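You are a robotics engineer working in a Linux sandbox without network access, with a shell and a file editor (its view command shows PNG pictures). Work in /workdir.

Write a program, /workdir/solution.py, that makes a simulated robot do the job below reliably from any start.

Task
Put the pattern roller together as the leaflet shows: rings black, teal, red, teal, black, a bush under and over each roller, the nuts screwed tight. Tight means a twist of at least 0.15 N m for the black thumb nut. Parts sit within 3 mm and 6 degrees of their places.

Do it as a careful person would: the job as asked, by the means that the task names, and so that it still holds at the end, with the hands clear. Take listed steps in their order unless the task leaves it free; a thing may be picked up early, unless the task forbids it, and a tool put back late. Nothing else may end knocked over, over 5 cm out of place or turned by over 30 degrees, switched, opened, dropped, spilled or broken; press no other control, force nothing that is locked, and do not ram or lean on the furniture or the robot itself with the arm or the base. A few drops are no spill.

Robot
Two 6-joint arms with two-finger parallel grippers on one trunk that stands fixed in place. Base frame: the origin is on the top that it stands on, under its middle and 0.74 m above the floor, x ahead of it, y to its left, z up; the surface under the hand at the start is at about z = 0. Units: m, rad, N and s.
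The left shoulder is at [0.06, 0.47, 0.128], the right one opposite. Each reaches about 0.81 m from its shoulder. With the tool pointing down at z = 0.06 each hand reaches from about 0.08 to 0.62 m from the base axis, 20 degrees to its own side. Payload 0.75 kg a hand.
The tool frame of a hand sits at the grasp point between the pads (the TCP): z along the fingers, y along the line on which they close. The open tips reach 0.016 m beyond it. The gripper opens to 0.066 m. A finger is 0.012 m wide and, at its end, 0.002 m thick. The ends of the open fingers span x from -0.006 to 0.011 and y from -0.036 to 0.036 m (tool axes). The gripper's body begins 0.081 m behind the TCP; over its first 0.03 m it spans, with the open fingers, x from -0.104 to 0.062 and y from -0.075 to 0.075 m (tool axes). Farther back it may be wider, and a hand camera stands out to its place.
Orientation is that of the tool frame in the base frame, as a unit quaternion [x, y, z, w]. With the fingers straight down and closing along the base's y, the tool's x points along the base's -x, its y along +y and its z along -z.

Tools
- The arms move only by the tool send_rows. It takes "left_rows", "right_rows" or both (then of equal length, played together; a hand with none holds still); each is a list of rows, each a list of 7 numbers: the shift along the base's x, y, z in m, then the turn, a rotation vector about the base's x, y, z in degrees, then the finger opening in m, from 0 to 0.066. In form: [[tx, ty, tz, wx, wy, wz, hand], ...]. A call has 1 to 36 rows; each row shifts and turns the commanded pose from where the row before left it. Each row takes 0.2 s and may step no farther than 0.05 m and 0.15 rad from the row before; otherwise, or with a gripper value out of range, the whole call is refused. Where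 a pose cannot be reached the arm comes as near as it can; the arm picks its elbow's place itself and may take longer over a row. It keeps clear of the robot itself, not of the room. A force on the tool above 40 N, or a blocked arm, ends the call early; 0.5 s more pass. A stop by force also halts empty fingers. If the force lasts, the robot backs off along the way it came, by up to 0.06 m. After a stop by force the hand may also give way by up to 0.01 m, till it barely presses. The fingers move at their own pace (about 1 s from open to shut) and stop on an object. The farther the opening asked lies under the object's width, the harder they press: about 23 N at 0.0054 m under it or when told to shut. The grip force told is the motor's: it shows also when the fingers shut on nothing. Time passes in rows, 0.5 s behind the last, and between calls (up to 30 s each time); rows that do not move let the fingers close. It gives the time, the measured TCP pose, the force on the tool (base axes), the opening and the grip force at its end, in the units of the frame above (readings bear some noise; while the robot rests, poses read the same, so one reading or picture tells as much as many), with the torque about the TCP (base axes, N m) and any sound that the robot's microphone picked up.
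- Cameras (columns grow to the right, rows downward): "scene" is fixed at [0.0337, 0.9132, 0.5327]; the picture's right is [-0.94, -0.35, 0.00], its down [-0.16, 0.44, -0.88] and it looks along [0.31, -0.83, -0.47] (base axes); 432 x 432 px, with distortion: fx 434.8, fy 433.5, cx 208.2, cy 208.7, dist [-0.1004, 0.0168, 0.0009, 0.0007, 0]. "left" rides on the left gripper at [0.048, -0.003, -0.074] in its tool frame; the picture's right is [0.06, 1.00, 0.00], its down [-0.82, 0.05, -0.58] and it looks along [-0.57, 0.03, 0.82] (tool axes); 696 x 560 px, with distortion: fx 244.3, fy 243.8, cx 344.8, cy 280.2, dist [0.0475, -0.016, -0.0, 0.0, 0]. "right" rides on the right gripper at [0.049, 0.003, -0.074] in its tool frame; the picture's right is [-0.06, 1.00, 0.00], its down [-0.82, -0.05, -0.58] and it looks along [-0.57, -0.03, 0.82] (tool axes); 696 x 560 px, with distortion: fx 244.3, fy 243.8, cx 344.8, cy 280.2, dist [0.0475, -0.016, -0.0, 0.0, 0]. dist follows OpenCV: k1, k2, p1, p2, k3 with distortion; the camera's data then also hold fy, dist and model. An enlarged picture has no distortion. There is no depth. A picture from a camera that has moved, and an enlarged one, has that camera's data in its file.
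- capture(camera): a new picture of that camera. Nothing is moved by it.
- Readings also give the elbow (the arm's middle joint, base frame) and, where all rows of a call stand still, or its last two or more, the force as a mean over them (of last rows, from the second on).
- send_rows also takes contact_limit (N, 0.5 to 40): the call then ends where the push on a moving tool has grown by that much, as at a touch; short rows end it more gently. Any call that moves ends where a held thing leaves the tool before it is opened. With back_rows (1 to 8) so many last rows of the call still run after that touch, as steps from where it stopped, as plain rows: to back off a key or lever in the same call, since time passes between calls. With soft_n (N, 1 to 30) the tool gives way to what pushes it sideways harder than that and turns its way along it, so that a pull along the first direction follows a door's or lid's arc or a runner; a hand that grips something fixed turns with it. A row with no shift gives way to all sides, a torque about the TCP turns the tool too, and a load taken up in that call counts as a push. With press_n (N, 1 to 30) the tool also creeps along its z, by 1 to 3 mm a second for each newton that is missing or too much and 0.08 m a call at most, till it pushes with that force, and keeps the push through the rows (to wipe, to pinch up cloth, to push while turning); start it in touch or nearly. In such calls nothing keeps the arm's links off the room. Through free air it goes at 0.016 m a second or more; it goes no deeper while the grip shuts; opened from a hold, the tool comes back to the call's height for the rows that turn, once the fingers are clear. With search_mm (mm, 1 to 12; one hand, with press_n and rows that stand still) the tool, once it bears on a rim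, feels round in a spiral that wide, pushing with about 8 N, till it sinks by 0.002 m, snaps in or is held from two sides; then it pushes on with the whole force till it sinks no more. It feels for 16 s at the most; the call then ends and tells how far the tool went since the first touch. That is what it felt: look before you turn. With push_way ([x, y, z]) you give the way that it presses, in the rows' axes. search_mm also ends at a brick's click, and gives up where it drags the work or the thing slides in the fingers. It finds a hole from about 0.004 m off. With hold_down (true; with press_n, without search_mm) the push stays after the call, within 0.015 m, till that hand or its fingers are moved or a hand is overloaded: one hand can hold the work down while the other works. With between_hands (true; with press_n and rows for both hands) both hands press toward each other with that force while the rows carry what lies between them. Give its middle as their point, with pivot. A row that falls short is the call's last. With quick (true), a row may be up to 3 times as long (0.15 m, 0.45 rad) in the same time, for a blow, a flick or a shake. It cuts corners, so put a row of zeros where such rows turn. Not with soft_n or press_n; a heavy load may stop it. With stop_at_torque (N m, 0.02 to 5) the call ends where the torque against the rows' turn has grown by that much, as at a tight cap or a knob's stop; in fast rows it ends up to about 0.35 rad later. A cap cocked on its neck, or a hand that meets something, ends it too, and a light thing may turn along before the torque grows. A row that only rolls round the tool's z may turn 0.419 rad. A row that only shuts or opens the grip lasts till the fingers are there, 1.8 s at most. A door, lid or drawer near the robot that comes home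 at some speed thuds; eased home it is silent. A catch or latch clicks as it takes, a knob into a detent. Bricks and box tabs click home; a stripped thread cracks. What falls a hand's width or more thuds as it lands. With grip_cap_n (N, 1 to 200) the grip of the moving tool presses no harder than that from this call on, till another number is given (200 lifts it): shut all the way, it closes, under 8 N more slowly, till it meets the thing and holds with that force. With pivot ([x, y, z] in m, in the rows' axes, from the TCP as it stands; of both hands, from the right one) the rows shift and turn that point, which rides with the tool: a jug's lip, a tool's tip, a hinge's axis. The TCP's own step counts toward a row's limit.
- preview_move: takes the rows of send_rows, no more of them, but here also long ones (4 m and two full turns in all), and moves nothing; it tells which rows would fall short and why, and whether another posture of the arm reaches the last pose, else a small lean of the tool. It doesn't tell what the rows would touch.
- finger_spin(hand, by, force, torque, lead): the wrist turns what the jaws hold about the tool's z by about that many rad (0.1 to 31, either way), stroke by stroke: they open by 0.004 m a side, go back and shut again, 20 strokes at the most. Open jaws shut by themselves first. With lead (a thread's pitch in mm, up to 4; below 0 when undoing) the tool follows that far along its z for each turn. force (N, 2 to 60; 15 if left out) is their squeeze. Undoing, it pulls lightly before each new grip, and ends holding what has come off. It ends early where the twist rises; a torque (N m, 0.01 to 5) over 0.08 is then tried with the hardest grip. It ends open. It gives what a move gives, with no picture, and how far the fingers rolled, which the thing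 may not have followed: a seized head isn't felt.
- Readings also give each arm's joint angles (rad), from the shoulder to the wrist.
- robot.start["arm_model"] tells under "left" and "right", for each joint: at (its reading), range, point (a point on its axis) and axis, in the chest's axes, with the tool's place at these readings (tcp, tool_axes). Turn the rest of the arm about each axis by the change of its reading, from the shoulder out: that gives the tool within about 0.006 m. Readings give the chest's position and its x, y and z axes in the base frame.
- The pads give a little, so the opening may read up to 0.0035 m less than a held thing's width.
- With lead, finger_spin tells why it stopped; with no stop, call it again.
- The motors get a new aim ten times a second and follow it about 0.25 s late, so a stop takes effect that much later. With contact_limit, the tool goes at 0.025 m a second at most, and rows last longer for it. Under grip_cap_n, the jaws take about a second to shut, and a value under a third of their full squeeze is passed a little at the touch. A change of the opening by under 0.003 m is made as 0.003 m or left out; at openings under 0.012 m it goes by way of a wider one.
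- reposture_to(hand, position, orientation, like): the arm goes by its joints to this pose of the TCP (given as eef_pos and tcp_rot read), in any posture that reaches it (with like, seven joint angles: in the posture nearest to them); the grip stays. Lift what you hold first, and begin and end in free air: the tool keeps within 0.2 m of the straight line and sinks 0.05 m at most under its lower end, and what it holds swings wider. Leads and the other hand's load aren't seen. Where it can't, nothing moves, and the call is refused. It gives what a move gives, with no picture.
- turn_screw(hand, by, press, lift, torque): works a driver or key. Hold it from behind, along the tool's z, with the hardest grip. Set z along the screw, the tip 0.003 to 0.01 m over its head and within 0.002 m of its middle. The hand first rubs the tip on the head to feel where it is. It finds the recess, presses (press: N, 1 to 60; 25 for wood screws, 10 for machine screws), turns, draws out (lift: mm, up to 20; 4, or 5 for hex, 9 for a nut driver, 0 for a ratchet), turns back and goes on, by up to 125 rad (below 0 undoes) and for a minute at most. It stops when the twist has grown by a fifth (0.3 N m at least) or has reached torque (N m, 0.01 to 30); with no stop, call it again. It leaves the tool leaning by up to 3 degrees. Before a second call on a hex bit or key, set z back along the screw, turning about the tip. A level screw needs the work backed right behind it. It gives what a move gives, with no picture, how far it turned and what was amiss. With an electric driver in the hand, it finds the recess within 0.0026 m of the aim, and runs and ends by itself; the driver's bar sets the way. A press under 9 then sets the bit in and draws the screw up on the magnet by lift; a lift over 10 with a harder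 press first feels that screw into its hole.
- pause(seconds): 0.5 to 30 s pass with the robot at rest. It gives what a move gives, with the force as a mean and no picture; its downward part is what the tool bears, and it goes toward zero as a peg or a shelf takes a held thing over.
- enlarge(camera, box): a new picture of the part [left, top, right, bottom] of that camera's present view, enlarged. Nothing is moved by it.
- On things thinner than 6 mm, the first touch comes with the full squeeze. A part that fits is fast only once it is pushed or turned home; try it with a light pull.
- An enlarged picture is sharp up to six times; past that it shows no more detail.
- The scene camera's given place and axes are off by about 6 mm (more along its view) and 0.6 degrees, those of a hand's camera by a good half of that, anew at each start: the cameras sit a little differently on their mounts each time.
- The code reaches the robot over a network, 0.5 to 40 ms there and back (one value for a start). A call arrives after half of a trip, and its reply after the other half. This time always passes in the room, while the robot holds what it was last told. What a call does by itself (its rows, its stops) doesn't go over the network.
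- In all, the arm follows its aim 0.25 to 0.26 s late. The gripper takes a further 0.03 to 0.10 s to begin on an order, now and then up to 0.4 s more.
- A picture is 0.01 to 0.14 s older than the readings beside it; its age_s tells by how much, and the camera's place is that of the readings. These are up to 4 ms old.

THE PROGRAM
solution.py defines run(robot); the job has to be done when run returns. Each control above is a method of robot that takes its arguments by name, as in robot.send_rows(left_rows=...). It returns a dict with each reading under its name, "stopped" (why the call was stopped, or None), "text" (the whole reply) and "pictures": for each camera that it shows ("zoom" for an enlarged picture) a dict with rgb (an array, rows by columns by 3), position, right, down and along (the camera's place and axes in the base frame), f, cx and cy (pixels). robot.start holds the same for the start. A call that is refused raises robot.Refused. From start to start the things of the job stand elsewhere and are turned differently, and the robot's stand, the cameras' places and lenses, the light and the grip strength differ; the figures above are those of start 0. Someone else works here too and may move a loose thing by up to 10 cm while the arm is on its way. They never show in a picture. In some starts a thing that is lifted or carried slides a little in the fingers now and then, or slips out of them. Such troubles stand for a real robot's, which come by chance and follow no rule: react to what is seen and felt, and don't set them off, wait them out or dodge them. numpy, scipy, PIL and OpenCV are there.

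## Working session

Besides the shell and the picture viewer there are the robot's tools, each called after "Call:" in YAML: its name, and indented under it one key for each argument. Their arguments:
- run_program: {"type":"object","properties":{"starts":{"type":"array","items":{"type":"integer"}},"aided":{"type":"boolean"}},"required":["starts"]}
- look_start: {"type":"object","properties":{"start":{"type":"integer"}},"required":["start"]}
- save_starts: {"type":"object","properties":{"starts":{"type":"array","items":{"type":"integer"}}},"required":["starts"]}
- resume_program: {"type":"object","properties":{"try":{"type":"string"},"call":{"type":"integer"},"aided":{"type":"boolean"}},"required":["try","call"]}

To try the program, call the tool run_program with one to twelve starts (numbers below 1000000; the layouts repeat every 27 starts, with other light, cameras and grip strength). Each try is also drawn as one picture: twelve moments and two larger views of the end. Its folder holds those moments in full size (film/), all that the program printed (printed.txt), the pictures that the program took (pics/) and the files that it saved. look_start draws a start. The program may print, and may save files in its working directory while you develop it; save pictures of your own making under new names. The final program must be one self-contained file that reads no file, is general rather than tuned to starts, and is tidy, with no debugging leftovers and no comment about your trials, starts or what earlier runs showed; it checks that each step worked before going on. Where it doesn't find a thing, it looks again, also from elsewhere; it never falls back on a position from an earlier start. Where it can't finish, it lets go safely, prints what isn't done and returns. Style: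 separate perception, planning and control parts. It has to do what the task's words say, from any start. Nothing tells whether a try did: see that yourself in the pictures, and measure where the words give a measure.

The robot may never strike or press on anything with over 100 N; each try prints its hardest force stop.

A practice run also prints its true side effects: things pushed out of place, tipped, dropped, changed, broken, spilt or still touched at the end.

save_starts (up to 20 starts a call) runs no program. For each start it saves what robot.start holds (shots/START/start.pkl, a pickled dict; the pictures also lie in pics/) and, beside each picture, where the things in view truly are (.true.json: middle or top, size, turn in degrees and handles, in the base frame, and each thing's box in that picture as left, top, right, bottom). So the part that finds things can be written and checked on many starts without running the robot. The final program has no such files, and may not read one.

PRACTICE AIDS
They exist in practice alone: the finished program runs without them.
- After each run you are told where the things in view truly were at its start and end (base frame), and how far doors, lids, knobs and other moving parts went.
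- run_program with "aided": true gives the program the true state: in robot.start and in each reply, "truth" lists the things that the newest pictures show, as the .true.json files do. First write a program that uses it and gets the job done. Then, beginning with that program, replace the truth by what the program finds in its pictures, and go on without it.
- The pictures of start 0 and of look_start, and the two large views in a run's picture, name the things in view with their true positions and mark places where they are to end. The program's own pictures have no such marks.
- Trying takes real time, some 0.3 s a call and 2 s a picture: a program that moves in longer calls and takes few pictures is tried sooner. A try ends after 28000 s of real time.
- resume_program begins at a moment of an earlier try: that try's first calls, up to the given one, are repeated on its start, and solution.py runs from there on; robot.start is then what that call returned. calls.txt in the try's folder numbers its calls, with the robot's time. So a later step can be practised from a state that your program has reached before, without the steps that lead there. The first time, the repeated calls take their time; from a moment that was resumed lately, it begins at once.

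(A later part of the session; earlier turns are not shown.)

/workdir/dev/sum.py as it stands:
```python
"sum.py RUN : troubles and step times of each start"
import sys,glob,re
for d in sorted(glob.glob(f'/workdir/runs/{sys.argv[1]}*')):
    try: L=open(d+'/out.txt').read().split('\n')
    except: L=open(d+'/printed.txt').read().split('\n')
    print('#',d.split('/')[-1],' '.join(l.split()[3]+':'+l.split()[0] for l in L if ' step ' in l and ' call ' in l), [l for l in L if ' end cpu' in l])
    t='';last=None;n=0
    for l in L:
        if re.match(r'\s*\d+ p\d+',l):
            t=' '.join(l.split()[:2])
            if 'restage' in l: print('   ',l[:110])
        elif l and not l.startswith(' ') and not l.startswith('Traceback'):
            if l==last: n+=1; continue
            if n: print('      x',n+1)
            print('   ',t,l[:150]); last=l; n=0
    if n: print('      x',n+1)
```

Call:
run_program:
  starts: [139,158,161,162,163,164,165,166,167,168,169,170]

```text
start 139: the program ran to its end; ended at 1567 s after 1024 calls; force stops 0; side effects: none; picture: runs/033_start139/film.png
truly, at the start (base frame, m): white bush middle [0.341, 0.181, 0.019], turned 84.0 degrees; white bush middle [0.358, 0.405, 0.019], turned 2.0 degrees; white bush middle [0.451, 0.327, 0.019], turned -147.0 degrees; white bush middle [0.418, 0.266, 0.019], turned 9.0 degrees; foam feed roller middle [0.367, -0.137, 0.062], turned -26.0 degrees; black stripe ring middle [0.212, 0.411, 0.021], turned 76.0 degrees; teal dot ring middle [0.195, 0.161, 0.023], turned 13.0 degrees; red leaf ring middle [0.317, 0.296, 0.032], turned -161.0 degrees; teal dot ring middle [0.197, 0.291, 0.023], turned 104.0 degrees; black stripe ring middle [0.444, 0.196, 0.021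], turned -23.0 degrees; roller handle middle [0.265, -0.277, 0.07], turned -90.0 degrees; blue side plate middle [0.455, 0.04, 0.029], turned -90.0 degrees; black thumb nut middle [0.557, -0.378, 0.01], turned -10.0 degrees; black thumb nut middle [0.394, -0.426, 0.01], turned -91.0 degrees; black thumb nut middle [0.329, -0.208, 0.024], turned -35.0 degrees; roller cage middle [0.33, 0.04, 0.094], turned -90.0 degrees
truly, at the end (base frame, m): foam feed roller middle [0.33, 0.04, 0.098], turned 70.0 degrees; black stripe ring middle [0.33, 0.092, 0.139], turned -88.0 degrees; teal dot ring middle [0.33, 0.092, 0.071], turned -8.0 degrees; red leaf ring middle [0.33, 0.092, 0.098], turned 166.0 degrees; teal dot ring middle [0.33, 0.092, 0.124], turned 98.0 degrees; black stripe ring middle [0.33, 0.092, 0.056], turned -60.0 degrees; roller handle middle [0.329, -0.074, 0.098], turned -90.0 degrees; blue side plate middle [0.33, 0.04, 0.159], turned -90.0 degrees; black thumb nut middle [0.33, 0.093, 0.171], turned 23.0 degrees; black thumb nut middle [0.33, -0.013, 0.172], turned -107.0 degrees; black thumb nut middle [0.33, 0.04, 0.171], turned -124.0 degrees; cork block middle [0.35, -0.49, 0.014], turned 0.0 degrees; putty tub middle [0.345, -0.575, 0.019], turned -90.0 degrees; chalk box middle [0.35, -0.658, 0.011], turned 0.0 degrees; green t-shirt middle [0.106, -0.715, 0.042], its own corners (two of the hem, then the upper outer ends) [[-0.017, -0.717, 0.004], [0.121, -0.695, 0.001], [0.014, -0.841, 0.002], [0.033, -0.653, 0.001]], the middle of its top edge [0.235, -0.744, 0.004], 13% lying open; red scrap tray middle [0.155, 0.735, 0.018], turned -90.0 degrees

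start 158: the program ran to its end; ended at 1202 s after 771 calls; force stops 0; side effects: none; picture: runs/033_start158/film.png
truly, at the start (base frame, m): white bush middle [0.399, 0.051, 0.019], turned 84.0 degrees; white bush middle [0.494, 0.425, 0.019], turned -133.0 degrees; white bush middle [0.329, 0.378, 0.019], turned 88.0 degrees; white bush middle [0.396, 0.401, 0.019], turned 48.0 degrees; foam feed roller middle [0.336, -0.165, 0.062], turned 179.0 degrees; black stripe ring middle [0.396, 0.3, 0.021], turned 86.0 degrees; teal dot ring middle [0.265, 0.21, 0.023], turned -90.0 degrees; red leaf ring middle [0.187, 0.233, 0.032], turned 41.0 degrees; teal dot ring middle [0.252, 0.074, 0.023], turned -90.0 degrees; black stripe ring middle [0.381, 0.196, 0.021], turned 49.0 degrees; roller handle middle [0.265, -0.277, 0.07], turned -90.0 degrees; blue side plate middle [0.455, 0.04, 0.029], turned -90.0 degrees; black thumb nut middle [0.431, -0.378, 0.024], turned 151.0 degrees; black thumb nut middle [0.337, -0.449, 0.012], turned 80.0 degrees; black thumb nut middle [0.368, -0.241, 0.024], turned 89.0 degrees; roller cage middle [0.33, 0.04, 0.094], turned -90.0 degrees
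truly, at the end (base frame, m): foam feed roller middle [0.331, 0.041, 0.098], turned 164.0 degrees; black stripe ring middle [0.33, 0.093, 0.139], turned 55.0 degrees; teal dot ring middle [0.33, 0.093, 0.124], turned -104.0 degrees; red leaf ring middle [0.33, 0.094, 0.098], turned 54.0 degrees; teal dot ring middle [0.33, 0.093, 0.071], turned -61.0 degrees; black stripe ring middle [0.33, 0.094, 0.056], turned 76.0 degrees; roller handle middle [0.33, -0.074, 0.098], turned -90.0 degrees; blue side plate middle [0.33, 0.04, 0.159], turned -91.0 degrees; black thumb nut middle [0.33, 0.093, 0.171], turned -48.0 degrees; black thumb nut middle [0.337, -0.449, 0.012], turned 80.0 degrees; black thumb nut middle [0.33, 0.04, 0.171], turned 100.0 degrees; cork block middle [0.35, -0.49, 0.014], turned 0.0 degrees; putty tub middle [0.345, -0.575, 0.019], turned -90.0 degrees; chalk box middle [0.35, -0.658, 0.011], turned 0.0 degrees; green t-shirt middle [0.106, -0.715, 0.042], its own corners (two of the hem, then the upper outer ends) [[-0.017, -0.717, 0.004], [0.121, -0.695, 0.001], [0.014, -0.841, 0.002], [0.033, -0.653, 0.001]], the middle of its top edge [0.235, -0.745, 0.004], 13% lying open; red scrap tray middle [0.155, 0.735, 0.018], turned -90.0 degrees

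start 161: the program ran to its end; ended at 1252 s after 824 calls; force stops 0; side effects: none; picture: runs/033_start161/film.png
truly, at the start (base frame, m): white bush middle [0.402, 0.152, 0.019], turned -43.0 degrees; white bush middle [0.513, 0.339, 0.019], turned -149.0 degrees; white bush middle [0.306, 0.463, 0.005], turned -54.0 degrees; white bush middle [0.484, 0.433, 0.019], turned 103.0 degrees; foam feed roller middle [0.434, -0.106, 0.062], turned -91.0 degrees; black stripe ring middle [0.181, 0.386, 0.019], turned -120.0 degrees; teal dot ring middle [0.215, 0.219, 0.023], turned -66.0 degrees; red leaf ring middle [0.172, 0.083, 0.028], turned 127.0 degrees; teal dot ring middle [0.201, 0.301, 0.023], turned 2.0 degrees; black stripe ring middle [0.341, 0.216, 0.021], turned -14.0 degrees; roller handle middle [0.265, -0.277, 0.07], turned -90.0 degrees; blue side plate middle [0.455, 0.04, 0.029], turned -90.0 degrees; black thumb nut middle [0.472, -0.311, 0.024], turned -109.0 degrees; black thumb nut middle [0.214, -0.244, 0.024], turned -104.0 degrees; black thumb nut middle [0.407, -0.358, 0.024], turned -32.0 degrees; roller cage middle [0.33, 0.04, 0.094], turned -90.0 degrees
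truly, at the end (base frame, m): foam feed roller middle [0.33, 0.039, 0.098], turned -127.0 degrees; black stripe ring middle [0.331, 0.092, 0.056], turned -19.0 degrees; teal dot ring middle [0.331, 0.092, 0.071], turned -21.0 degrees; red leaf ring middle [0.331, 0.093, 0.098], turned -178.0 degrees; teal dot ring middle [0.331, 0.093, 0.124], turned -13.0 degrees; black stripe ring middle [0.331, 0.093, 0.139], turned -28.0 degrees; roller handle middle [0.329, -0.074, 0.098], turned -90.0 degrees; blue side plate middle [0.33, 0.04, 0.159], turned -91.0 degrees; black thumb nut middle [0.33, 0.093, 0.171], turned -107.0 degrees; black thumb nut middle [0.33, 0.04, 0.171], turned 141.0 degrees; black thumb nut middle [0.33, -0.013, 0.172], turned -88.0 degrees; cork block middle [0.35, -0.49, 0.014], turned 0.0 degrees; putty tub middle [0.345, -0.575, 0.019], turned -90.0 degrees; chalk box middle [0.35, -0.658, 0.011], turned 0.0 degrees; green t-shirt middle [0.106, -0.715, 0.042], its own corners (two of the hem, then the upper outer ends) [[-0.017, -0.717, 0.004], [0.121, -0.695, 0.001], [0.014, -0.841, 0.002], [0.033, -0.653, 0.001]], the middle of its top edge [0.235, -0.744, 0.004], 13% lying open; red scrap tray middle [0.155, 0.735, 0.018], turned -90.0 degrees

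start 162: the program ran to its end; ended at 1411 s after 927 calls; force stops 0; side effects: none; picture: runs/033_start162/film.png
truly, at the start (base frame, m): white bush middle [0.393, -0.004, 0.019], turned 148.0 degrees; white bush middle [0.355, 0.406, 0.019], turned -112.0 degrees; white bush middle [0.42, 0.379, 0.019], turned 115.0 degrees; foam feed roller middle [0.414, -0.148, 0.062], turned -103.0 degrees; black stripe ring middle [0.487, 0.304, 0.021], turned -96.0 degrees; teal dot ring middle [0.267, 0.365, 0.023], turned -97.0 degrees; red leaf ring middle [0.162, 0.222, 0.026], turned -87.0 degrees; teal dot ring middle [0.219, 0.292, 0.023], turned 94.0 degrees; black stripe ring middle [0.393, 0.232, 0.021], turned 59.0 degrees; roller handle middle [0.265, -0.277, 0.07], turned -90.0 degrees; blue side plate middle [0.455, 0.04, 0.029], turned -90.0 degrees; black thumb nut middle [0.489, -0.26, 0.024], turned -22.0 degrees; black thumb nut middle [0.3, -0.157, 0.024], turned 112.0 degrees; black thumb nut middle [0.412, -0.254, 0.024], turned 128.0 degrees; cork block middle [0.35, -0.49, 0.014], turned 0.0 degrees; roller cage middle [0.33, 0.04, 0.094], turned -90.0 degrees
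truly, at the end (base frame, m): foam feed roller middle [0.329, 0.04, 0.098], turned -64.0 degrees; black stripe ring middle [0.331, 0.094, 0.139], turned -124.0 degrees; teal dot ring middle [0.331, 0.093, 0.124], turned -125.0 degrees; red leaf ring middle [0.33, 0.094, 0.098], turned 27.0 degrees; teal dot ring middle [0.33, 0.094, 0.071], turned 178.0 degrees; black stripe ring middle [0.33, 0.094, 0.057], turned 3.0 degrees; roller handle middle [0.329, -0.074, 0.098], turned -90.0 degrees; blue side plate middle [0.33, 0.04, 0.159], turned -90.0 degrees; black thumb nut middle [0.33, 0.093, 0.171], turned 167.0 degrees; black thumb nut middle [0.33, -0.013, 0.172], turned -83.0 degrees; black thumb nut middle [0.33, 0.04, 0.171], turned -72.0 degrees; cork block middle [0.35, -0.49, 0.014], turned 0.0 degrees; putty tub middle [0.345, -0.575, 0.019], turned -90.0 degrees; chalk box middle [0.35, -0.658, 0.011], turned 0.0 degrees; green t-shirt middle [0.106, -0.715, 0.042], its own corners (two of the hem, then the upper outer ends) [[-0.017, -0.717, 0.004], [0.121, -0.695, 0.001], [0.014, -0.841, 0.002], [0.033, -0.653, 0.001]], the middle of its top edge [0.235, -0.745, 0.004], 13% lying open; red scrap tray middle [0.155, 0.735, 0.018], turned -90.0 degrees

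start 163: the program ran to its end; ended at 1331 s after 899 calls; force stops 0; side effects: none; picture: runs/033_start163/film.png
truly, at the start (base frame, m): white bush middle [0.479, 0.224, 0.019], turned -75.0 degrees; white bush middle [0.522, 0.312, 0.012], turned 112.0 degrees; white bush middle [0.483, 0.438, 0.019], turned -59.0 degrees; white bush middle [0.33, 0.424, 0.019], turned -29.0 degrees; foam feed roller middle [0.342, -0.091, 0.062], turned 70.0 degrees; black stripe ring middle [0.205, 0.436, 0.021], turned 54.0 degrees; teal dot ring middle [0.177, 0.145, 0.02], turned 35.0 degrees; red leaf ring middle [0.281, 0.172, 0.032], turned 142.0 degrees; teal dot ring middle [0.357, 0.27, 0.023], turned -95.0 degrees; black stripe ring middle [0.371, 0.193, 0.021], turned -178.0 degrees; roller handle middle [0.198, -0.188, 0.043], turned -47.0 degrees; blue side plate middle [0.455, 0.04, 0.029], turned -90.0 degrees; black thumb nut middle [0.53, -0.359, 0.01], turned 15.0 degrees; black thumb nut middle [0.404, -0.303, 0.024], turned -82.0 degrees; black thumb nut middle [0.354, -0.377, 0.024], turned -154.0 degrees; roller cage middle [0.33, 0.04, 0.094], turned -90.0 degrees
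truly, at the end (base frame, m): foam feed roller middle [0.329, 0.04, 0.098], turned 47.0 degrees; black stripe ring middle [0.33, 0.093, 0.139], turned 33.0 degrees; teal dot ring middle [0.33, 0.094, 0.071], turned 135.0 degrees; red leaf ring middle [0.33, 0.093, 0.098], turned 122.0 degrees; teal dot ring middle [0.33, 0.093, 0.124], turned -116.0 degrees; black stripe ring middle [0.33, 0.093, 0.056], turned 177.0 degrees; roller handle middle [0.329, -0.074, 0.098], turned -90.0 degrees; blue side plate middle [0.33, 0.04, 0.159], turned -91.0 degrees; black thumb nut middle [0.33, -0.013, 0.172], turned -143.0 degrees; black thumb nut middle [0.33, 0.04, 0.171], turned -93.0 degrees; black thumb nut middle [0.33, 0.093, 0.171], turned -8.0 degrees; cork block middle [0.35, -0.49, 0.014], turned 0.0 degrees; putty tub middle [0.345, -0.575, 0.019], turned -90.0 degrees; chalk box middle [0.35, -0.658, 0.011], turned 0.0 degrees; green t-shirt middle [0.106, -0.715, 0.042], its own corners (two of the hem, then the upper outer ends) [[-0.017, -0.717, 0.004], [0.121, -0.695, 0.001], [0.014, -0.841, 0.002], [0.033, -0.653, 0.001]], the middle of its top edge [0.235, -0.744, 0.004], 13% lying open; red scrap tray middle [0.155, 0.735, 0.018], turned -90.0 degrees

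start 164: the program ran to its end; ended at 1228 s after 812 calls; force stops 0; side effects: none; picture: runs/033_start164/film.png
truly, at the start (base frame, m): white bush middle [0.448, -0.064, 0.019], turned -67.0 degrees; white bush middle [0.436, 0.283, 0.019], turned 14.0 degrees; white bush middle [0.488, 0.43, 0.019], turned -170.0 degrees; white bush middle [0.438, 0.326, 0.019], turned -4.0 degrees; foam feed roller middle [0.469, -0.128, 0.062], turned -15.0 degrees; black stripe ring middle [0.283, 0.448, 0.018], turned -113.0 degrees; teal dot ring middle [0.227, 0.186, 0.023], turned 163.0 degrees; red leaf ring middle [0.341, 0.338, 0.032], turned -113.0 degrees; teal dot ring middle [0.176, 0.328, 0.019], turned -152.0 degrees; black stripe ring middle [0.38, 0.177, 0.021], turned 161.0 degrees; roller handle middle [0.265, -0.277, 0.07], turned -90.0 degrees; blue side plate middle [0.455, 0.04, 0.029], turned -90.0 degrees; black thumb nut middle [0.452, -0.396, 0.024], turned 47.0 degrees; black thumb nut middle [0.318, -0.176, 0.024], turned 2.0 degrees; black thumb nut middle [0.209, -0.29, 0.024], turned -119.0 degrees; roller cage middle [0.33, 0.04, 0.094], turned -90.0 degrees
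truly, at the end (base frame, m): foam feed roller middle [0.329, 0.04, 0.098], turned 25.0 degrees; black stripe ring middle [0.331, 0.092, 0.14], turned 100.0 degrees; teal dot ring middle [0.331, 0.092, 0.125], turned 157.0 degrees; red leaf ring middle [0.331, 0.093, 0.098], turned -163.0 degrees; teal dot ring middle [0.331, 0.093, 0.072], turned -37.0 degrees; black stripe ring middle [0.33, 0.093, 0.057], turned 142.0 degrees; roller handle middle [0.329, -0.074, 0.098], turned -90.0 degrees; blue side plate middle [0.331, 0.04, 0.159], turned -90.0 degrees; black thumb nut middle [0.33, -0.013, 0.172], turned -69.0 degrees; black thumb nut middle [0.33, 0.04, 0.172], turned 165.0 degrees; black thumb nut middle [0.33, 0.093, 0.172], turned -110.0 degrees; cork block middle [0.35, -0.49, 0.014], turned 0.0 degrees; putty tub middle [0.345, -0.575, 0.019], turned -90.0 degrees; chalk box middle [0.35, -0.658, 0.011], turned 0.0 degrees; green t-shirt middle [0.106, -0.715, 0.042], its own corners (two of the hem, then the upper outer ends) [[-0.017, -0.717, 0.004], [0.121, -0.695, 0.001], [0.014, -0.841, 0.002], [0.033, -0.653, 0.001]], the middle of its top edge [0.235, -0.744, 0.004], 13% lying open; red scrap tray middle [0.155, 0.735, 0.018], turned -90.0 degrees

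start 165: the program ran to its end; ended at 1429 s after 965 calls; force stops 0; side effects: none; picture: runs/033_start165/film.png
truly, at the start (base frame, m): white bush middle [0.414, 0.088, 0.019], turned 17.0 degrees; white bush middle [0.424, 0.284, 0.019], turned -135.0 degrees; white bush middle [0.527, 0.353, 0.005], turned -19.0 degrees; foam feed roller middle [0.393, -0.066, 0.062], turned 1.0 degrees; black stripe ring middle [0.209, 0.418, 0.021], turned 78.0 degrees; teal dot ring middle [0.206, 0.159, 0.023], turned 123.0 degrees; red leaf ring middle [0.167, 0.258, 0.027], turned -10.0 degrees; teal dot ring middle [0.273, 0.266, 0.023], turned 21.0 degrees; black stripe ring middle [0.344, 0.17, 0.021], turned -132.0 degrees; roller handle middle [0.265, -0.277, 0.07], turned -90.0 degrees; blue side plate middle [0.455, 0.04, 0.029], turned -90.0 degrees; black thumb nut middle [0.475, -0.319, 0.024], turned -79.0 degrees; black thumb nut middle [0.196, -0.255, 0.024], turned -68.0 degrees; black thumb nut middle [0.129, -0.147, 0.012], turned -140.0 degrees; roller cage middle [0.33, 0.04, 0.094], turned -90.0 degrees; roller board middle [0.35, 0.02, 0.027], turned -90.0 degrees
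truly, at the end (base frame, m): foam feed roller middle [0.329, 0.04, 0.098], turned 5.0 degrees; black stripe ring middle [0.331, 0.093, 0.139], turned -85.0 degrees; teal dot ring middle [0.331, 0.093, 0.071], turned 93.0 degrees; red leaf ring middle [0.331, 0.093, 0.098], turned 107.0 degrees; teal dot ring middle [0.331, 0.093, 0.124], turned 19.0 degrees; black stripe ring middle [0.33, 0.093, 0.056], turned 145.0 degrees; roller handle middle [0.329, -0.074, 0.098], turned -90.0 degrees; blue side plate middle [0.33, 0.04, 0.159], turned -90.0 degrees; black thumb nut middle [0.33, 0.093, 0.171], turned -13.0 degrees; black thumb nut middle [0.33, 0.04, 0.171], turned -35.0 degrees; black thumb nut middle [0.33, -0.013, 0.172], turned 142.0 degrees; cork block middle [0.35, -0.49, 0.014], turned 0.0 degrees; putty tub middle [0.345, -0.575, 0.019], turned -90.0 degrees; chalk box middle [0.35, -0.658, 0.011], turned 0.0 degrees; green t-shirt middle [0.106, -0.715, 0.042], its own corners (two of the hem, then the upper outer ends) [[-0.017, -0.717, 0.004], [0.121, -0.695, 0.001], [0.014, -0.841, 0.002], [0.033, -0.653, 0.001]], the middle of its top edge [0.235, -0.745, 0.004], 13% lying open; red scrap tray middle [0.155, 0.735, 0.018], turned -90.0 degrees

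start 166: the program ran to its end; ended at 1290 s after 877 calls; force stops 0; side effects: none; picture: runs/033_start166/film.png
truly, at the start (base frame, m): white bush middle [0.341, 0.181, 0.019], turned 84.0 degrees; white bush middle [0.358, 0.405, 0.019], turned 2.0 degrees; white bush middle [0.451, 0.327, 0.019], turned -147.0 degrees; white bush middle [0.418, 0.266, 0.019], turned 9.0 degrees; foam feed roller middle [0.367, -0.137, 0.062], turned -26.0 degrees; black stripe ring middle [0.212, 0.411, 0.021], turned 76.0 degrees; teal dot ring middle [0.195, 0.161, 0.023], turned 13.0 degrees; red leaf ring middle [0.317, 0.296, 0.032], turned -161.0 degrees; teal dot ring middle [0.197, 0.291, 0.023], turned 104.0 degrees; black stripe ring middle [0.444, 0.196, 0.021], turned -23.0 degrees; roller handle middle [0.265, -0.277, 0.07], turned -90.0 degrees; blue side plate middle [0.455, 0.04, 0.029], turned -90.0 degrees; black thumb nut middle [0.557, -0.378, 0.01], turned -10.0 degrees; black thumb nut middle [0.394, -0.426, 0.01], turned -91.0 degrees; black thumb nut middle [0.329, -0.208, 0.024], turned -35.0 degrees; roller cage middle [0.33, 0.04, 0.094], turned -90.0 degrees
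truly, at the end (base frame, m): white bush middle [0.33, 0.094, 0.15], turned 165.0 degrees; foam feed roller middle [0.33, 0.04, 0.098], turned -28.0 degrees; black stripe ring middle [0.33, 0.093, 0.139], turned -85.0 degrees; teal dot ring middle [0.33, 0.094, 0.071], turned -17.0 degrees; red leaf ring middle [0.33, 0.094, 0.098], turned 170.0 degrees; teal dot ring middle [0.33, 0.094, 0.124], turned 85.0 degrees; black stripe ring middle [0.33, 0.093, 0.056], turned -84.0 degrees; roller handle middle [0.329, -0.074, 0.098], turned -90.0 degrees; blue side plate middle [0.33, 0.041, 0.159], turned -90.0 degrees; black thumb nut middle [0.33, -0.013, 0.172], turned 69.0 degrees; black thumb nut middle [0.33, 0.093, 0.172], turned -29.0 degrees; black thumb nut middle [0.33, 0.04, 0.172], turned 68.0 degrees; cork block middle [0.35, -0.49, 0.014], turned 0.0 degrees; putty tub middle [0.345, -0.575, 0.019], turned -90.0 degrees; chalk box middle [0.35, -0.658, 0.011], turned 0.0 degrees; green t-shirt middle [0.106, -0.715, 0.042], its own corners (two of the hem, then the upper outer ends) [[-0.017, -0.717, 0.004], [0.121, -0.695, 0.001], [0.014, -0.841, 0.002], [0.033, -0.653, 0.001]], the middle of its top edge [0.235, -0.744, 0.004], 13% lying open

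start 167: the program ran to its end; ended at 1276 s after 878 calls; force stops 0; side effects: none; picture: runs/033_start167/film.png
truly, at the start (base frame, m): white bush middle [0.428, 0.197, 0.019], turned 28.0 degrees; white bush middle [0.421, 0.314, 0.019], turned -34.0 degrees; white bush middle [0.33, 0.37, 0.019], turned 174.0 degrees; white bush middle [0.415, 0.436, 0.019], turned -55.0 degrees; foam feed roller middle [0.355, -0.179, 0.062], turned 92.0 degrees; black stripe ring middle [0.335, 0.444, 0.019], turned -122.0 degrees; teal dot ring middle [0.207, 0.057, 0.023], turned 142.0 degrees; red leaf ring middle [0.191, 0.356, 0.032], turned -103.0 degrees; teal dot ring middle [0.209, 0.176, 0.023], turned 116.0 degrees; black stripe ring middle [0.338, 0.19, 0.021], turned -62.0 degrees; roller handle middle [0.265, -0.277, 0.07], turned -90.0 degrees; blue side plate middle [0.455, 0.04, 0.029], turned -90.0 degrees; black thumb nut middle [0.498, -0.379, 0.024], turned 9.0 degrees; black thumb nut middle [0.202, -0.154, 0.024], turned 157.0 degrees; black thumb nut middle [0.224, -0.264, 0.024], turned -170.0 degrees; roller cage middle [0.33, 0.04, 0.094], turned -90.0 degrees
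truly, at the end (base frame, m): foam feed roller middle [0.33, 0.04, 0.098], turned 149.0 degrees; black stripe ring middle [0.331, 0.093, 0.139], turned 90.0 degrees; teal dot ring middle [0.331, 0.094, 0.071], turned 78.0 degrees; red leaf ring middle [0.331, 0.094, 0.098], turned -119.0 degrees; teal dot ring middle [0.331, 0.094, 0.124], turned 129.0 degrees; black stripe ring middle [0.331, 0.093, 0.056], turned -49.0 degrees; roller handle middle [0.33, -0.073, 0.098], turned -90.0 degrees; blue side plate middle [0.33, 0.041, 0.159], turned -90.0 degrees; black thumb nut middle [0.33, -0.012, 0.172], turned -157.0 degrees; black thumb nut middle [0.33, 0.041, 0.171], turned 83.0 degrees; black thumb nut middle [0.33, 0.094, 0.171], turned 166.0 degrees; cork block middle [0.35, -0.49, 0.014], turned 0.0 degrees; putty tub middle [0.345, -0.575, 0.019], turned -90.0 degrees; chalk box middle [0.35, -0.658, 0.011], turned 0.0 degrees; green t-shirt middle [0.106, -0.715, 0.042], its own corners (two of the hem, then the upper outer ends) [[-0.017, -0.717, 0.004], [0.121, -0.695, 0.001], [0.014, -0.841, 0.002], [0.033, -0.653, 0.001]], the middle of its top edge [0.235, -0.744, 0.004], 13% lying open; red scrap tray middle [0.155, 0.735, 0.018], turned -90.0 degrees

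start 168: the program ran to its end; ended at 1329 s after 893 calls; force stops 0; side effects: none; picture: runs/033_start168/film.png
truly, at the start (base frame, m): white bush middle [0.388, 0.054, 0.019], turned -74.0 degrees; white bush middle [0.334, 0.419, 0.019], turned -131.0 degrees; white bush middle [0.39, 0.421, 0.019], turned 166.0 degrees; white bush middle [0.502, 0.374, 0.019], turned -133.0 degrees; foam feed roller middle [0.487, -0.161, 0.062], turned 107.0 degrees; black stripe ring middle [0.265, 0.435, 0.021], turned 170.0 degrees; teal dot ring middle [0.255, 0.301, 0.023], turned -131.0 degrees; red leaf ring middle [0.365, 0.34, 0.032], turned -90.0 degrees; teal dot ring middle [0.171, 0.116, 0.018], turned -66.0 degrees; black stripe ring middle [0.479, 0.236, 0.021], turned -106.0 degrees; roller handle middle [0.265, -0.277, 0.07], turned -90.0 degrees; blue side plate middle [0.455, 0.04, 0.029], turned -90.0 degrees; black thumb nut middle [0.571, -0.375, 0.012], turned -139.0 degrees; black thumb nut middle [0.42, -0.313, 0.024], turned 69.0 degrees; black thumb nut middle [0.169, -0.206, 0.01], turned -29.0 degrees; roller cage middle [0.33, 0.04, 0.094], turned -90.0 degrees
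truly, at the end (base frame, m): foam feed roller middle [0.331, 0.041, 0.098], turned 178.0 degrees; black stripe ring middle [0.331, 0.093, 0.139], turned -144.0 degrees; teal dot ring middle [0.331, 0.093, 0.124], turned -151.0 degrees; red leaf ring middle [0.33, 0.093, 0.098], turned -140.0 degrees; teal dot ring middle [0.331, 0.093, 0.071], turned -80.0 degrees; black stripe ring middle [0.331, 0.093, 0.056], turned -159.0 degrees; roller handle middle [0.329, -0.073, 0.098], turned -90.0 degrees; blue side plate middle [0.33, 0.041, 0.159], turned -90.0 degrees; black thumb nut middle [0.33, -0.012, 0.172], turned -95.0 degrees; black thumb nut middle [0.33, 0.094, 0.171], turned 174.0 degrees; black thumb nut middle [0.33, 0.041, 0.171], turned -61.0 degrees; cork block middle [0.35, -0.49, 0.014], turned 0.0 degrees; putty tub middle [0.345, -0.575, 0.019], turned -90.0 degrees; chalk box middle [0.35, -0.658, 0.011], turned 0.0 degrees; green t-shirt middle [0.106, -0.715, 0.042], its own corners (two of the hem, then the upper outer ends) [[-0.017, -0.717, 0.004], [0.121, -0.695, 0.001], [0.014, -0.841, 0.002], [0.033, -0.653, 0.001]], the middle of its top edge [0.235, -0.744, 0.004], 13% lying open; red scrap tray middle [0.155, 0.735, 0.018], turned -90.0 degrees

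start 169: the program ran to its end; ended at 1519 s after 993 calls; force stops 0; side effects: none; picture: runs/033_start169/film.png
truly, at the start (base frame, m): white bush middle [0.402, 0.099, 0.019], turned -90.0 degrees; white bush middle [0.196, 0.403, 0.019], turned -164.0 degrees; white bush middle [0.389, 0.366, 0.019], turned -52.0 degrees; white bush middle [0.454, 0.452, 0.011], turned -179.0 degrees; foam feed roller middle [0.386, -0.162, 0.062], turned -72.0 degrees; black stripe ring middle [0.33, 0.429, 0.021], turned 168.0 degrees; teal dot ring middle [0.224, 0.059, 0.023], turned -16.0 degrees; red leaf ring middle [0.32, 0.334, 0.032], turned 50.0 degrees; teal dot ring middle [0.179, 0.176, 0.02], turned -17.0 degrees; black stripe ring middle [0.379, 0.162, 0.021], turned -85.0 degrees; roller handle middle [0.265, -0.277, 0.07], turned -90.0 degrees; blue side plate middle [0.455, 0.04, 0.029], turned -90.0 degrees; black thumb nut middle [0.556, -0.278, 0.01], turned 89.0 degrees; black thumb nut middle [0.288, -0.153, 0.024], turned -109.0 degrees; black thumb nut middle [0.418, -0.359, 0.024], turned 11.0 degrees; roller cage middle [0.33, 0.04, 0.094], turned -90.0 degrees
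truly, at the end (base frame, m): white bush middle [0.33, 0.093, 0.15], turned -134.0 degrees; white bush middle [0.33, 0.04, 0.151], turned 74.0 degrees; foam feed roller middle [0.33, 0.04, 0.098], turned -48.0 degrees; black stripe ring middle [0.33, 0.092, 0.139], turned -137.0 degrees; teal dot ring middle [0.33, 0.093, 0.071], turned 12.0 degrees; red leaf ring middle [0.33, 0.092, 0.098], turned 15.0 degrees; teal dot ring middle [0.33, 0.092, 0.124], turned 101.0 degrees; black stripe ring middle [0.33, 0.092, 0.056], turned -84.0 degrees; roller handle middle [0.328, -0.074, 0.098], turned -91.0 degrees; blue side plate middle [0.258, 0.054, 0.017], turned -98.0 degrees; black thumb nut middle [0.33, 0.04, 0.171], turned -23.0 degrees; black thumb nut middle [0.33, -0.013, 0.172], turned -139.0 degrees; black thumb nut middle [0.33, 0.093, 0.171], turned -163.0 degrees; cork block middle [0.35, -0.49, 0.014], turned 0.0 degrees; putty tub middle [0.345, -0.575, 0.019], turned -90.0 degrees; chalk box middle [0.35, -0.658, 0.011], turned 0.0 degrees

start 170: the program ran to its end; ended at 1318 s after 860 calls; force stops 0; side effects: none; picture: runs/033_start170/film.png
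truly, at the start (base frame, m): white bush middle [0.423, -0.014, 0.019], turned -175.0 degrees; white bush middle [0.47, 0.396, 0.019], turned 147.0 degrees; white bush middle [0.415, 0.272, 0.019], turned -5.0 degrees; white bush middle [0.373, 0.41, 0.019], turned -42.0 degrees; foam feed roller middle [0.488, -0.209, 0.062], turned 117.0 degrees; black stripe ring middle [0.215, 0.366, 0.021], turned 135.0 degrees; teal dot ring middle [0.2, 0.218, 0.023], turned -173.0 degrees; red leaf ring middle [0.247, 0.046, 0.032], turned 62.0 degrees; teal dot ring middle [0.312, 0.249, 0.023], turned 89.0 degrees; black stripe ring middle [0.406, 0.158, 0.021], turned 53.0 degrees; roller handle middle [0.181, -0.093, 0.036], turned 86.0 degrees; blue side plate middle [0.469, 0.026, 0.029], turned -90.0 degrees; black thumb nut middle [0.521, -0.327, 0.024], turned 170.0 degrees; black thumb nut middle [0.366, -0.334, 0.024], turned 126.0 degrees; black thumb nut middle [0.3, -0.403, 0.024], turned 174.0 degrees; roller cage middle [0.344, 0.026, 0.094], turned -90.0 degrees
truly, at the end (base frame, m): foam feed roller middle [0.344, 0.026, 0.098], turned 141.0 degrees; black stripe ring middle [0.345, 0.079, 0.139], turned 56.0 degrees; teal dot ring middle [0.344, 0.078, 0.071], turned -73.0 degrees; red leaf ring middle [0.344, 0.079, 0.098], turned 61.0 degrees; teal dot ring middle [0.345, 0.079, 0.124], turned 87.0 degrees; black stripe ring middle [0.345, 0.079, 0.056], turned 10.0 degrees; roller handle middle [0.343, -0.088, 0.098], turned -90.0 degrees; blue side plate middle [0.344, 0.026, 0.159], turned -90.0 degrees; black thumb nut middle [0.345, 0.079, 0.171], turned -105.0 degrees; black thumb nut middle [0.344, 0.026, 0.171], turned 132.0 degrees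; black thumb nut middle [0.344, -0.027, 0.172], turned 143.0 degrees; cork block middle [0.35, -0.49, 0.014], turned 0.0 degrees; putty tub middle [0.345, -0.575, 0.019], turned -90.0 degrees; chalk box middle [0.35, -0.658, 0.011], turned 0.0 degrees; green t-shirt middle [0.106, -0.715, 0.042], its own corners (two of the hem, then the upper outer ends) [[-0.017, -0.717, 0.004], [0.121, -0.695, 0.001], [0.014, -0.841, 0.002], [0.033, -0.653, 0.001]], the middle of its top edge [0.235, -0.745, 0.004], 13% lying open; red scrap tray middle [0.155, 0.735, 0.018], turned -90.0 degrees
```

```bash
cd /workdir; python dev/sum.py 033 | grep -v restage | cut -c1-130 | grep -v "^#" | awk '{$1="";$2="";print}' | sort | uniq -c | sort -rn | head -20; sed -n '/== side plate/,/== thumb/p' runs/033_start169/out.txt | cut -c1-150 | head -40;  sed -n '/== thumb nut square/,$p' runs/033_start158/out.txt | cut -c1-150 | head -12
```

```text
      5  
      2   thumb nut, middle rod: the thumb nut has missed its stud
      2   foam roller, middle rod: the foam roller didn't go on
      1   white bush, middle rod: the white bush didn't go on
      1   white bush, end rod: the white bush isn't where it was
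      1   thumb nut, square post: the thumb nut isn't where it was
      1   thumb nut, square post: the thumb nut can't be gripped where it lies
      1   thumb nut, end rod: the thumb nut isn't where it was
      1   thumb nut, end rod: the thumb nut has missed its stud
      1   thumb nut, end rod: the left wrist was held up: stopped in row 1 (left hand): the held thing left the tool; the comm
      1   lab.Trouble: one step kept failing (thumb nut, square post)
      1   handle, square post: the right arm was held up: stopped in row 5 (right hand): the held thing left the tool; the comm
      1   foam roller, middle rod: the right hand can't reach there
      1   foam roller, middle rod: the foam roller isn't where it was
      1   black ring, end rod: the black ring isn't where it was
      1   The side plate was felt to go on, but can't be made out there.
 662 p112 == side plate middle rod
 662 p112 step 11 call 391 cpu 101
 668 p114 examine side plate [(0.86, 1)] [125.6  -0.5  29.8]
 668 p114 plan right 0.20 [-0.5  0.  -0.9] 0.053 0.022
 676 p115 before 0.82 331 [-0.7  0.7  0.5] [ 0.  -0.6 -0.2]
 681 p115 at part [ 0.9  1.5 -1. ]
 682 p115 grip 39.10 32.80
 684 p116 held 0.81 305 [-1.1 -0.   0.6] [ 0.2  0.2 -0.3]
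 686 p118 held 0.82 304 [-0.1  0.1 -0.2] [-0.5 -0.2  0.3]
 686 p118 cage 0.67 40 [-1.1 -0.5  1.4] [-0.   0.1 -0. ]
 698 p118 settled 4.15 [ 0.3 -0.3 -0.2]
 699 p118 down [ 3.   1.1 14.4] [11.3, 6.5, 12.8]
 704 p118 down [ 1.8  2.4 14.6] [12.5, 8.4, 14.3]
 709 p118 down [-26.4  13.3   2.9] [-0.3, 1.3, 3.0]
 710 p118 seat [-27.1  10.7   1. ] [5.4, 10.9, 2.7] 0.000
 712 p118 left [-27.5   9.7  -0.7]
 712 p119 seated 0.040 207 [-1.1  0.  -0.2] [-0.2  0.  -0.5]
 721 p121 seated 0.11 254 [-0.5 -1.3  0.6] [-0.2 -0.3  0.6]
 727 p123 seated 0.11 289 [-0.2 -0.3 -2.1] [-1.1 -0.4  0.2]
 738 p125 seated 0.080 300 [0.1 0.8 0.8] [0.3 0.5 0.6]
The side plate was felt to go on, but can't be made out there.
 738 p125 == thumb nut middle rod
1054 p151 == thumb nut square post
1054 p151 step 14 call 692 cpu 107
1069 p153 examine thumb nut [(0.76, 93), (0.39, 90), (0.38, 84), (0.37, 136), (0.34, 91)] [   7.3 -490.    13.2]
1074 p155 examine thumb nut [(0.55, 92), (0.35, 91), (0.3, 6), (0.29, 85), (0.29, 99)] [   8.3 -489.9   12.8]
1078 p157 examine thumb nut [(0.62, 90), (0.62, 90), (0.61, 90), (0.38, 168), (0.35, 91)] [   6.5 -489.6   13.4]
thumb nut, square post: the thumb nut can't be gripped where it lies
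1084 p159 examine thumb nut [(0.54, 91), (0.54, 90), (0.35, 88), (0.32, 132), (0.31, 90)] [   7.7 -489.6   13.1]
1090 p161 examine thumb nut [(0.56, 90), (0.56, 91), (0.56, 88), (0.56, 88), (0.56, 88)] [   7.1 -489.3   10.3]
thumb nut, square post: the thumb nut can't be gripped where it lies
1094 p163 examine thumb nut [(0.63, 88), (0.62, 87), (0.61, 87), (0.35, 120), (0.33, 96)] [   6.9 -489.3   10.1]
1101 p165 examine thumb nut [(0.58, 90), (0.58, 90), (0.58, 90), (0.57, 91), (0.48, 89)] [   7.8 -489.5   12. ]
thumb nut, square post: the thumb nut can't be gripped where it lies
```

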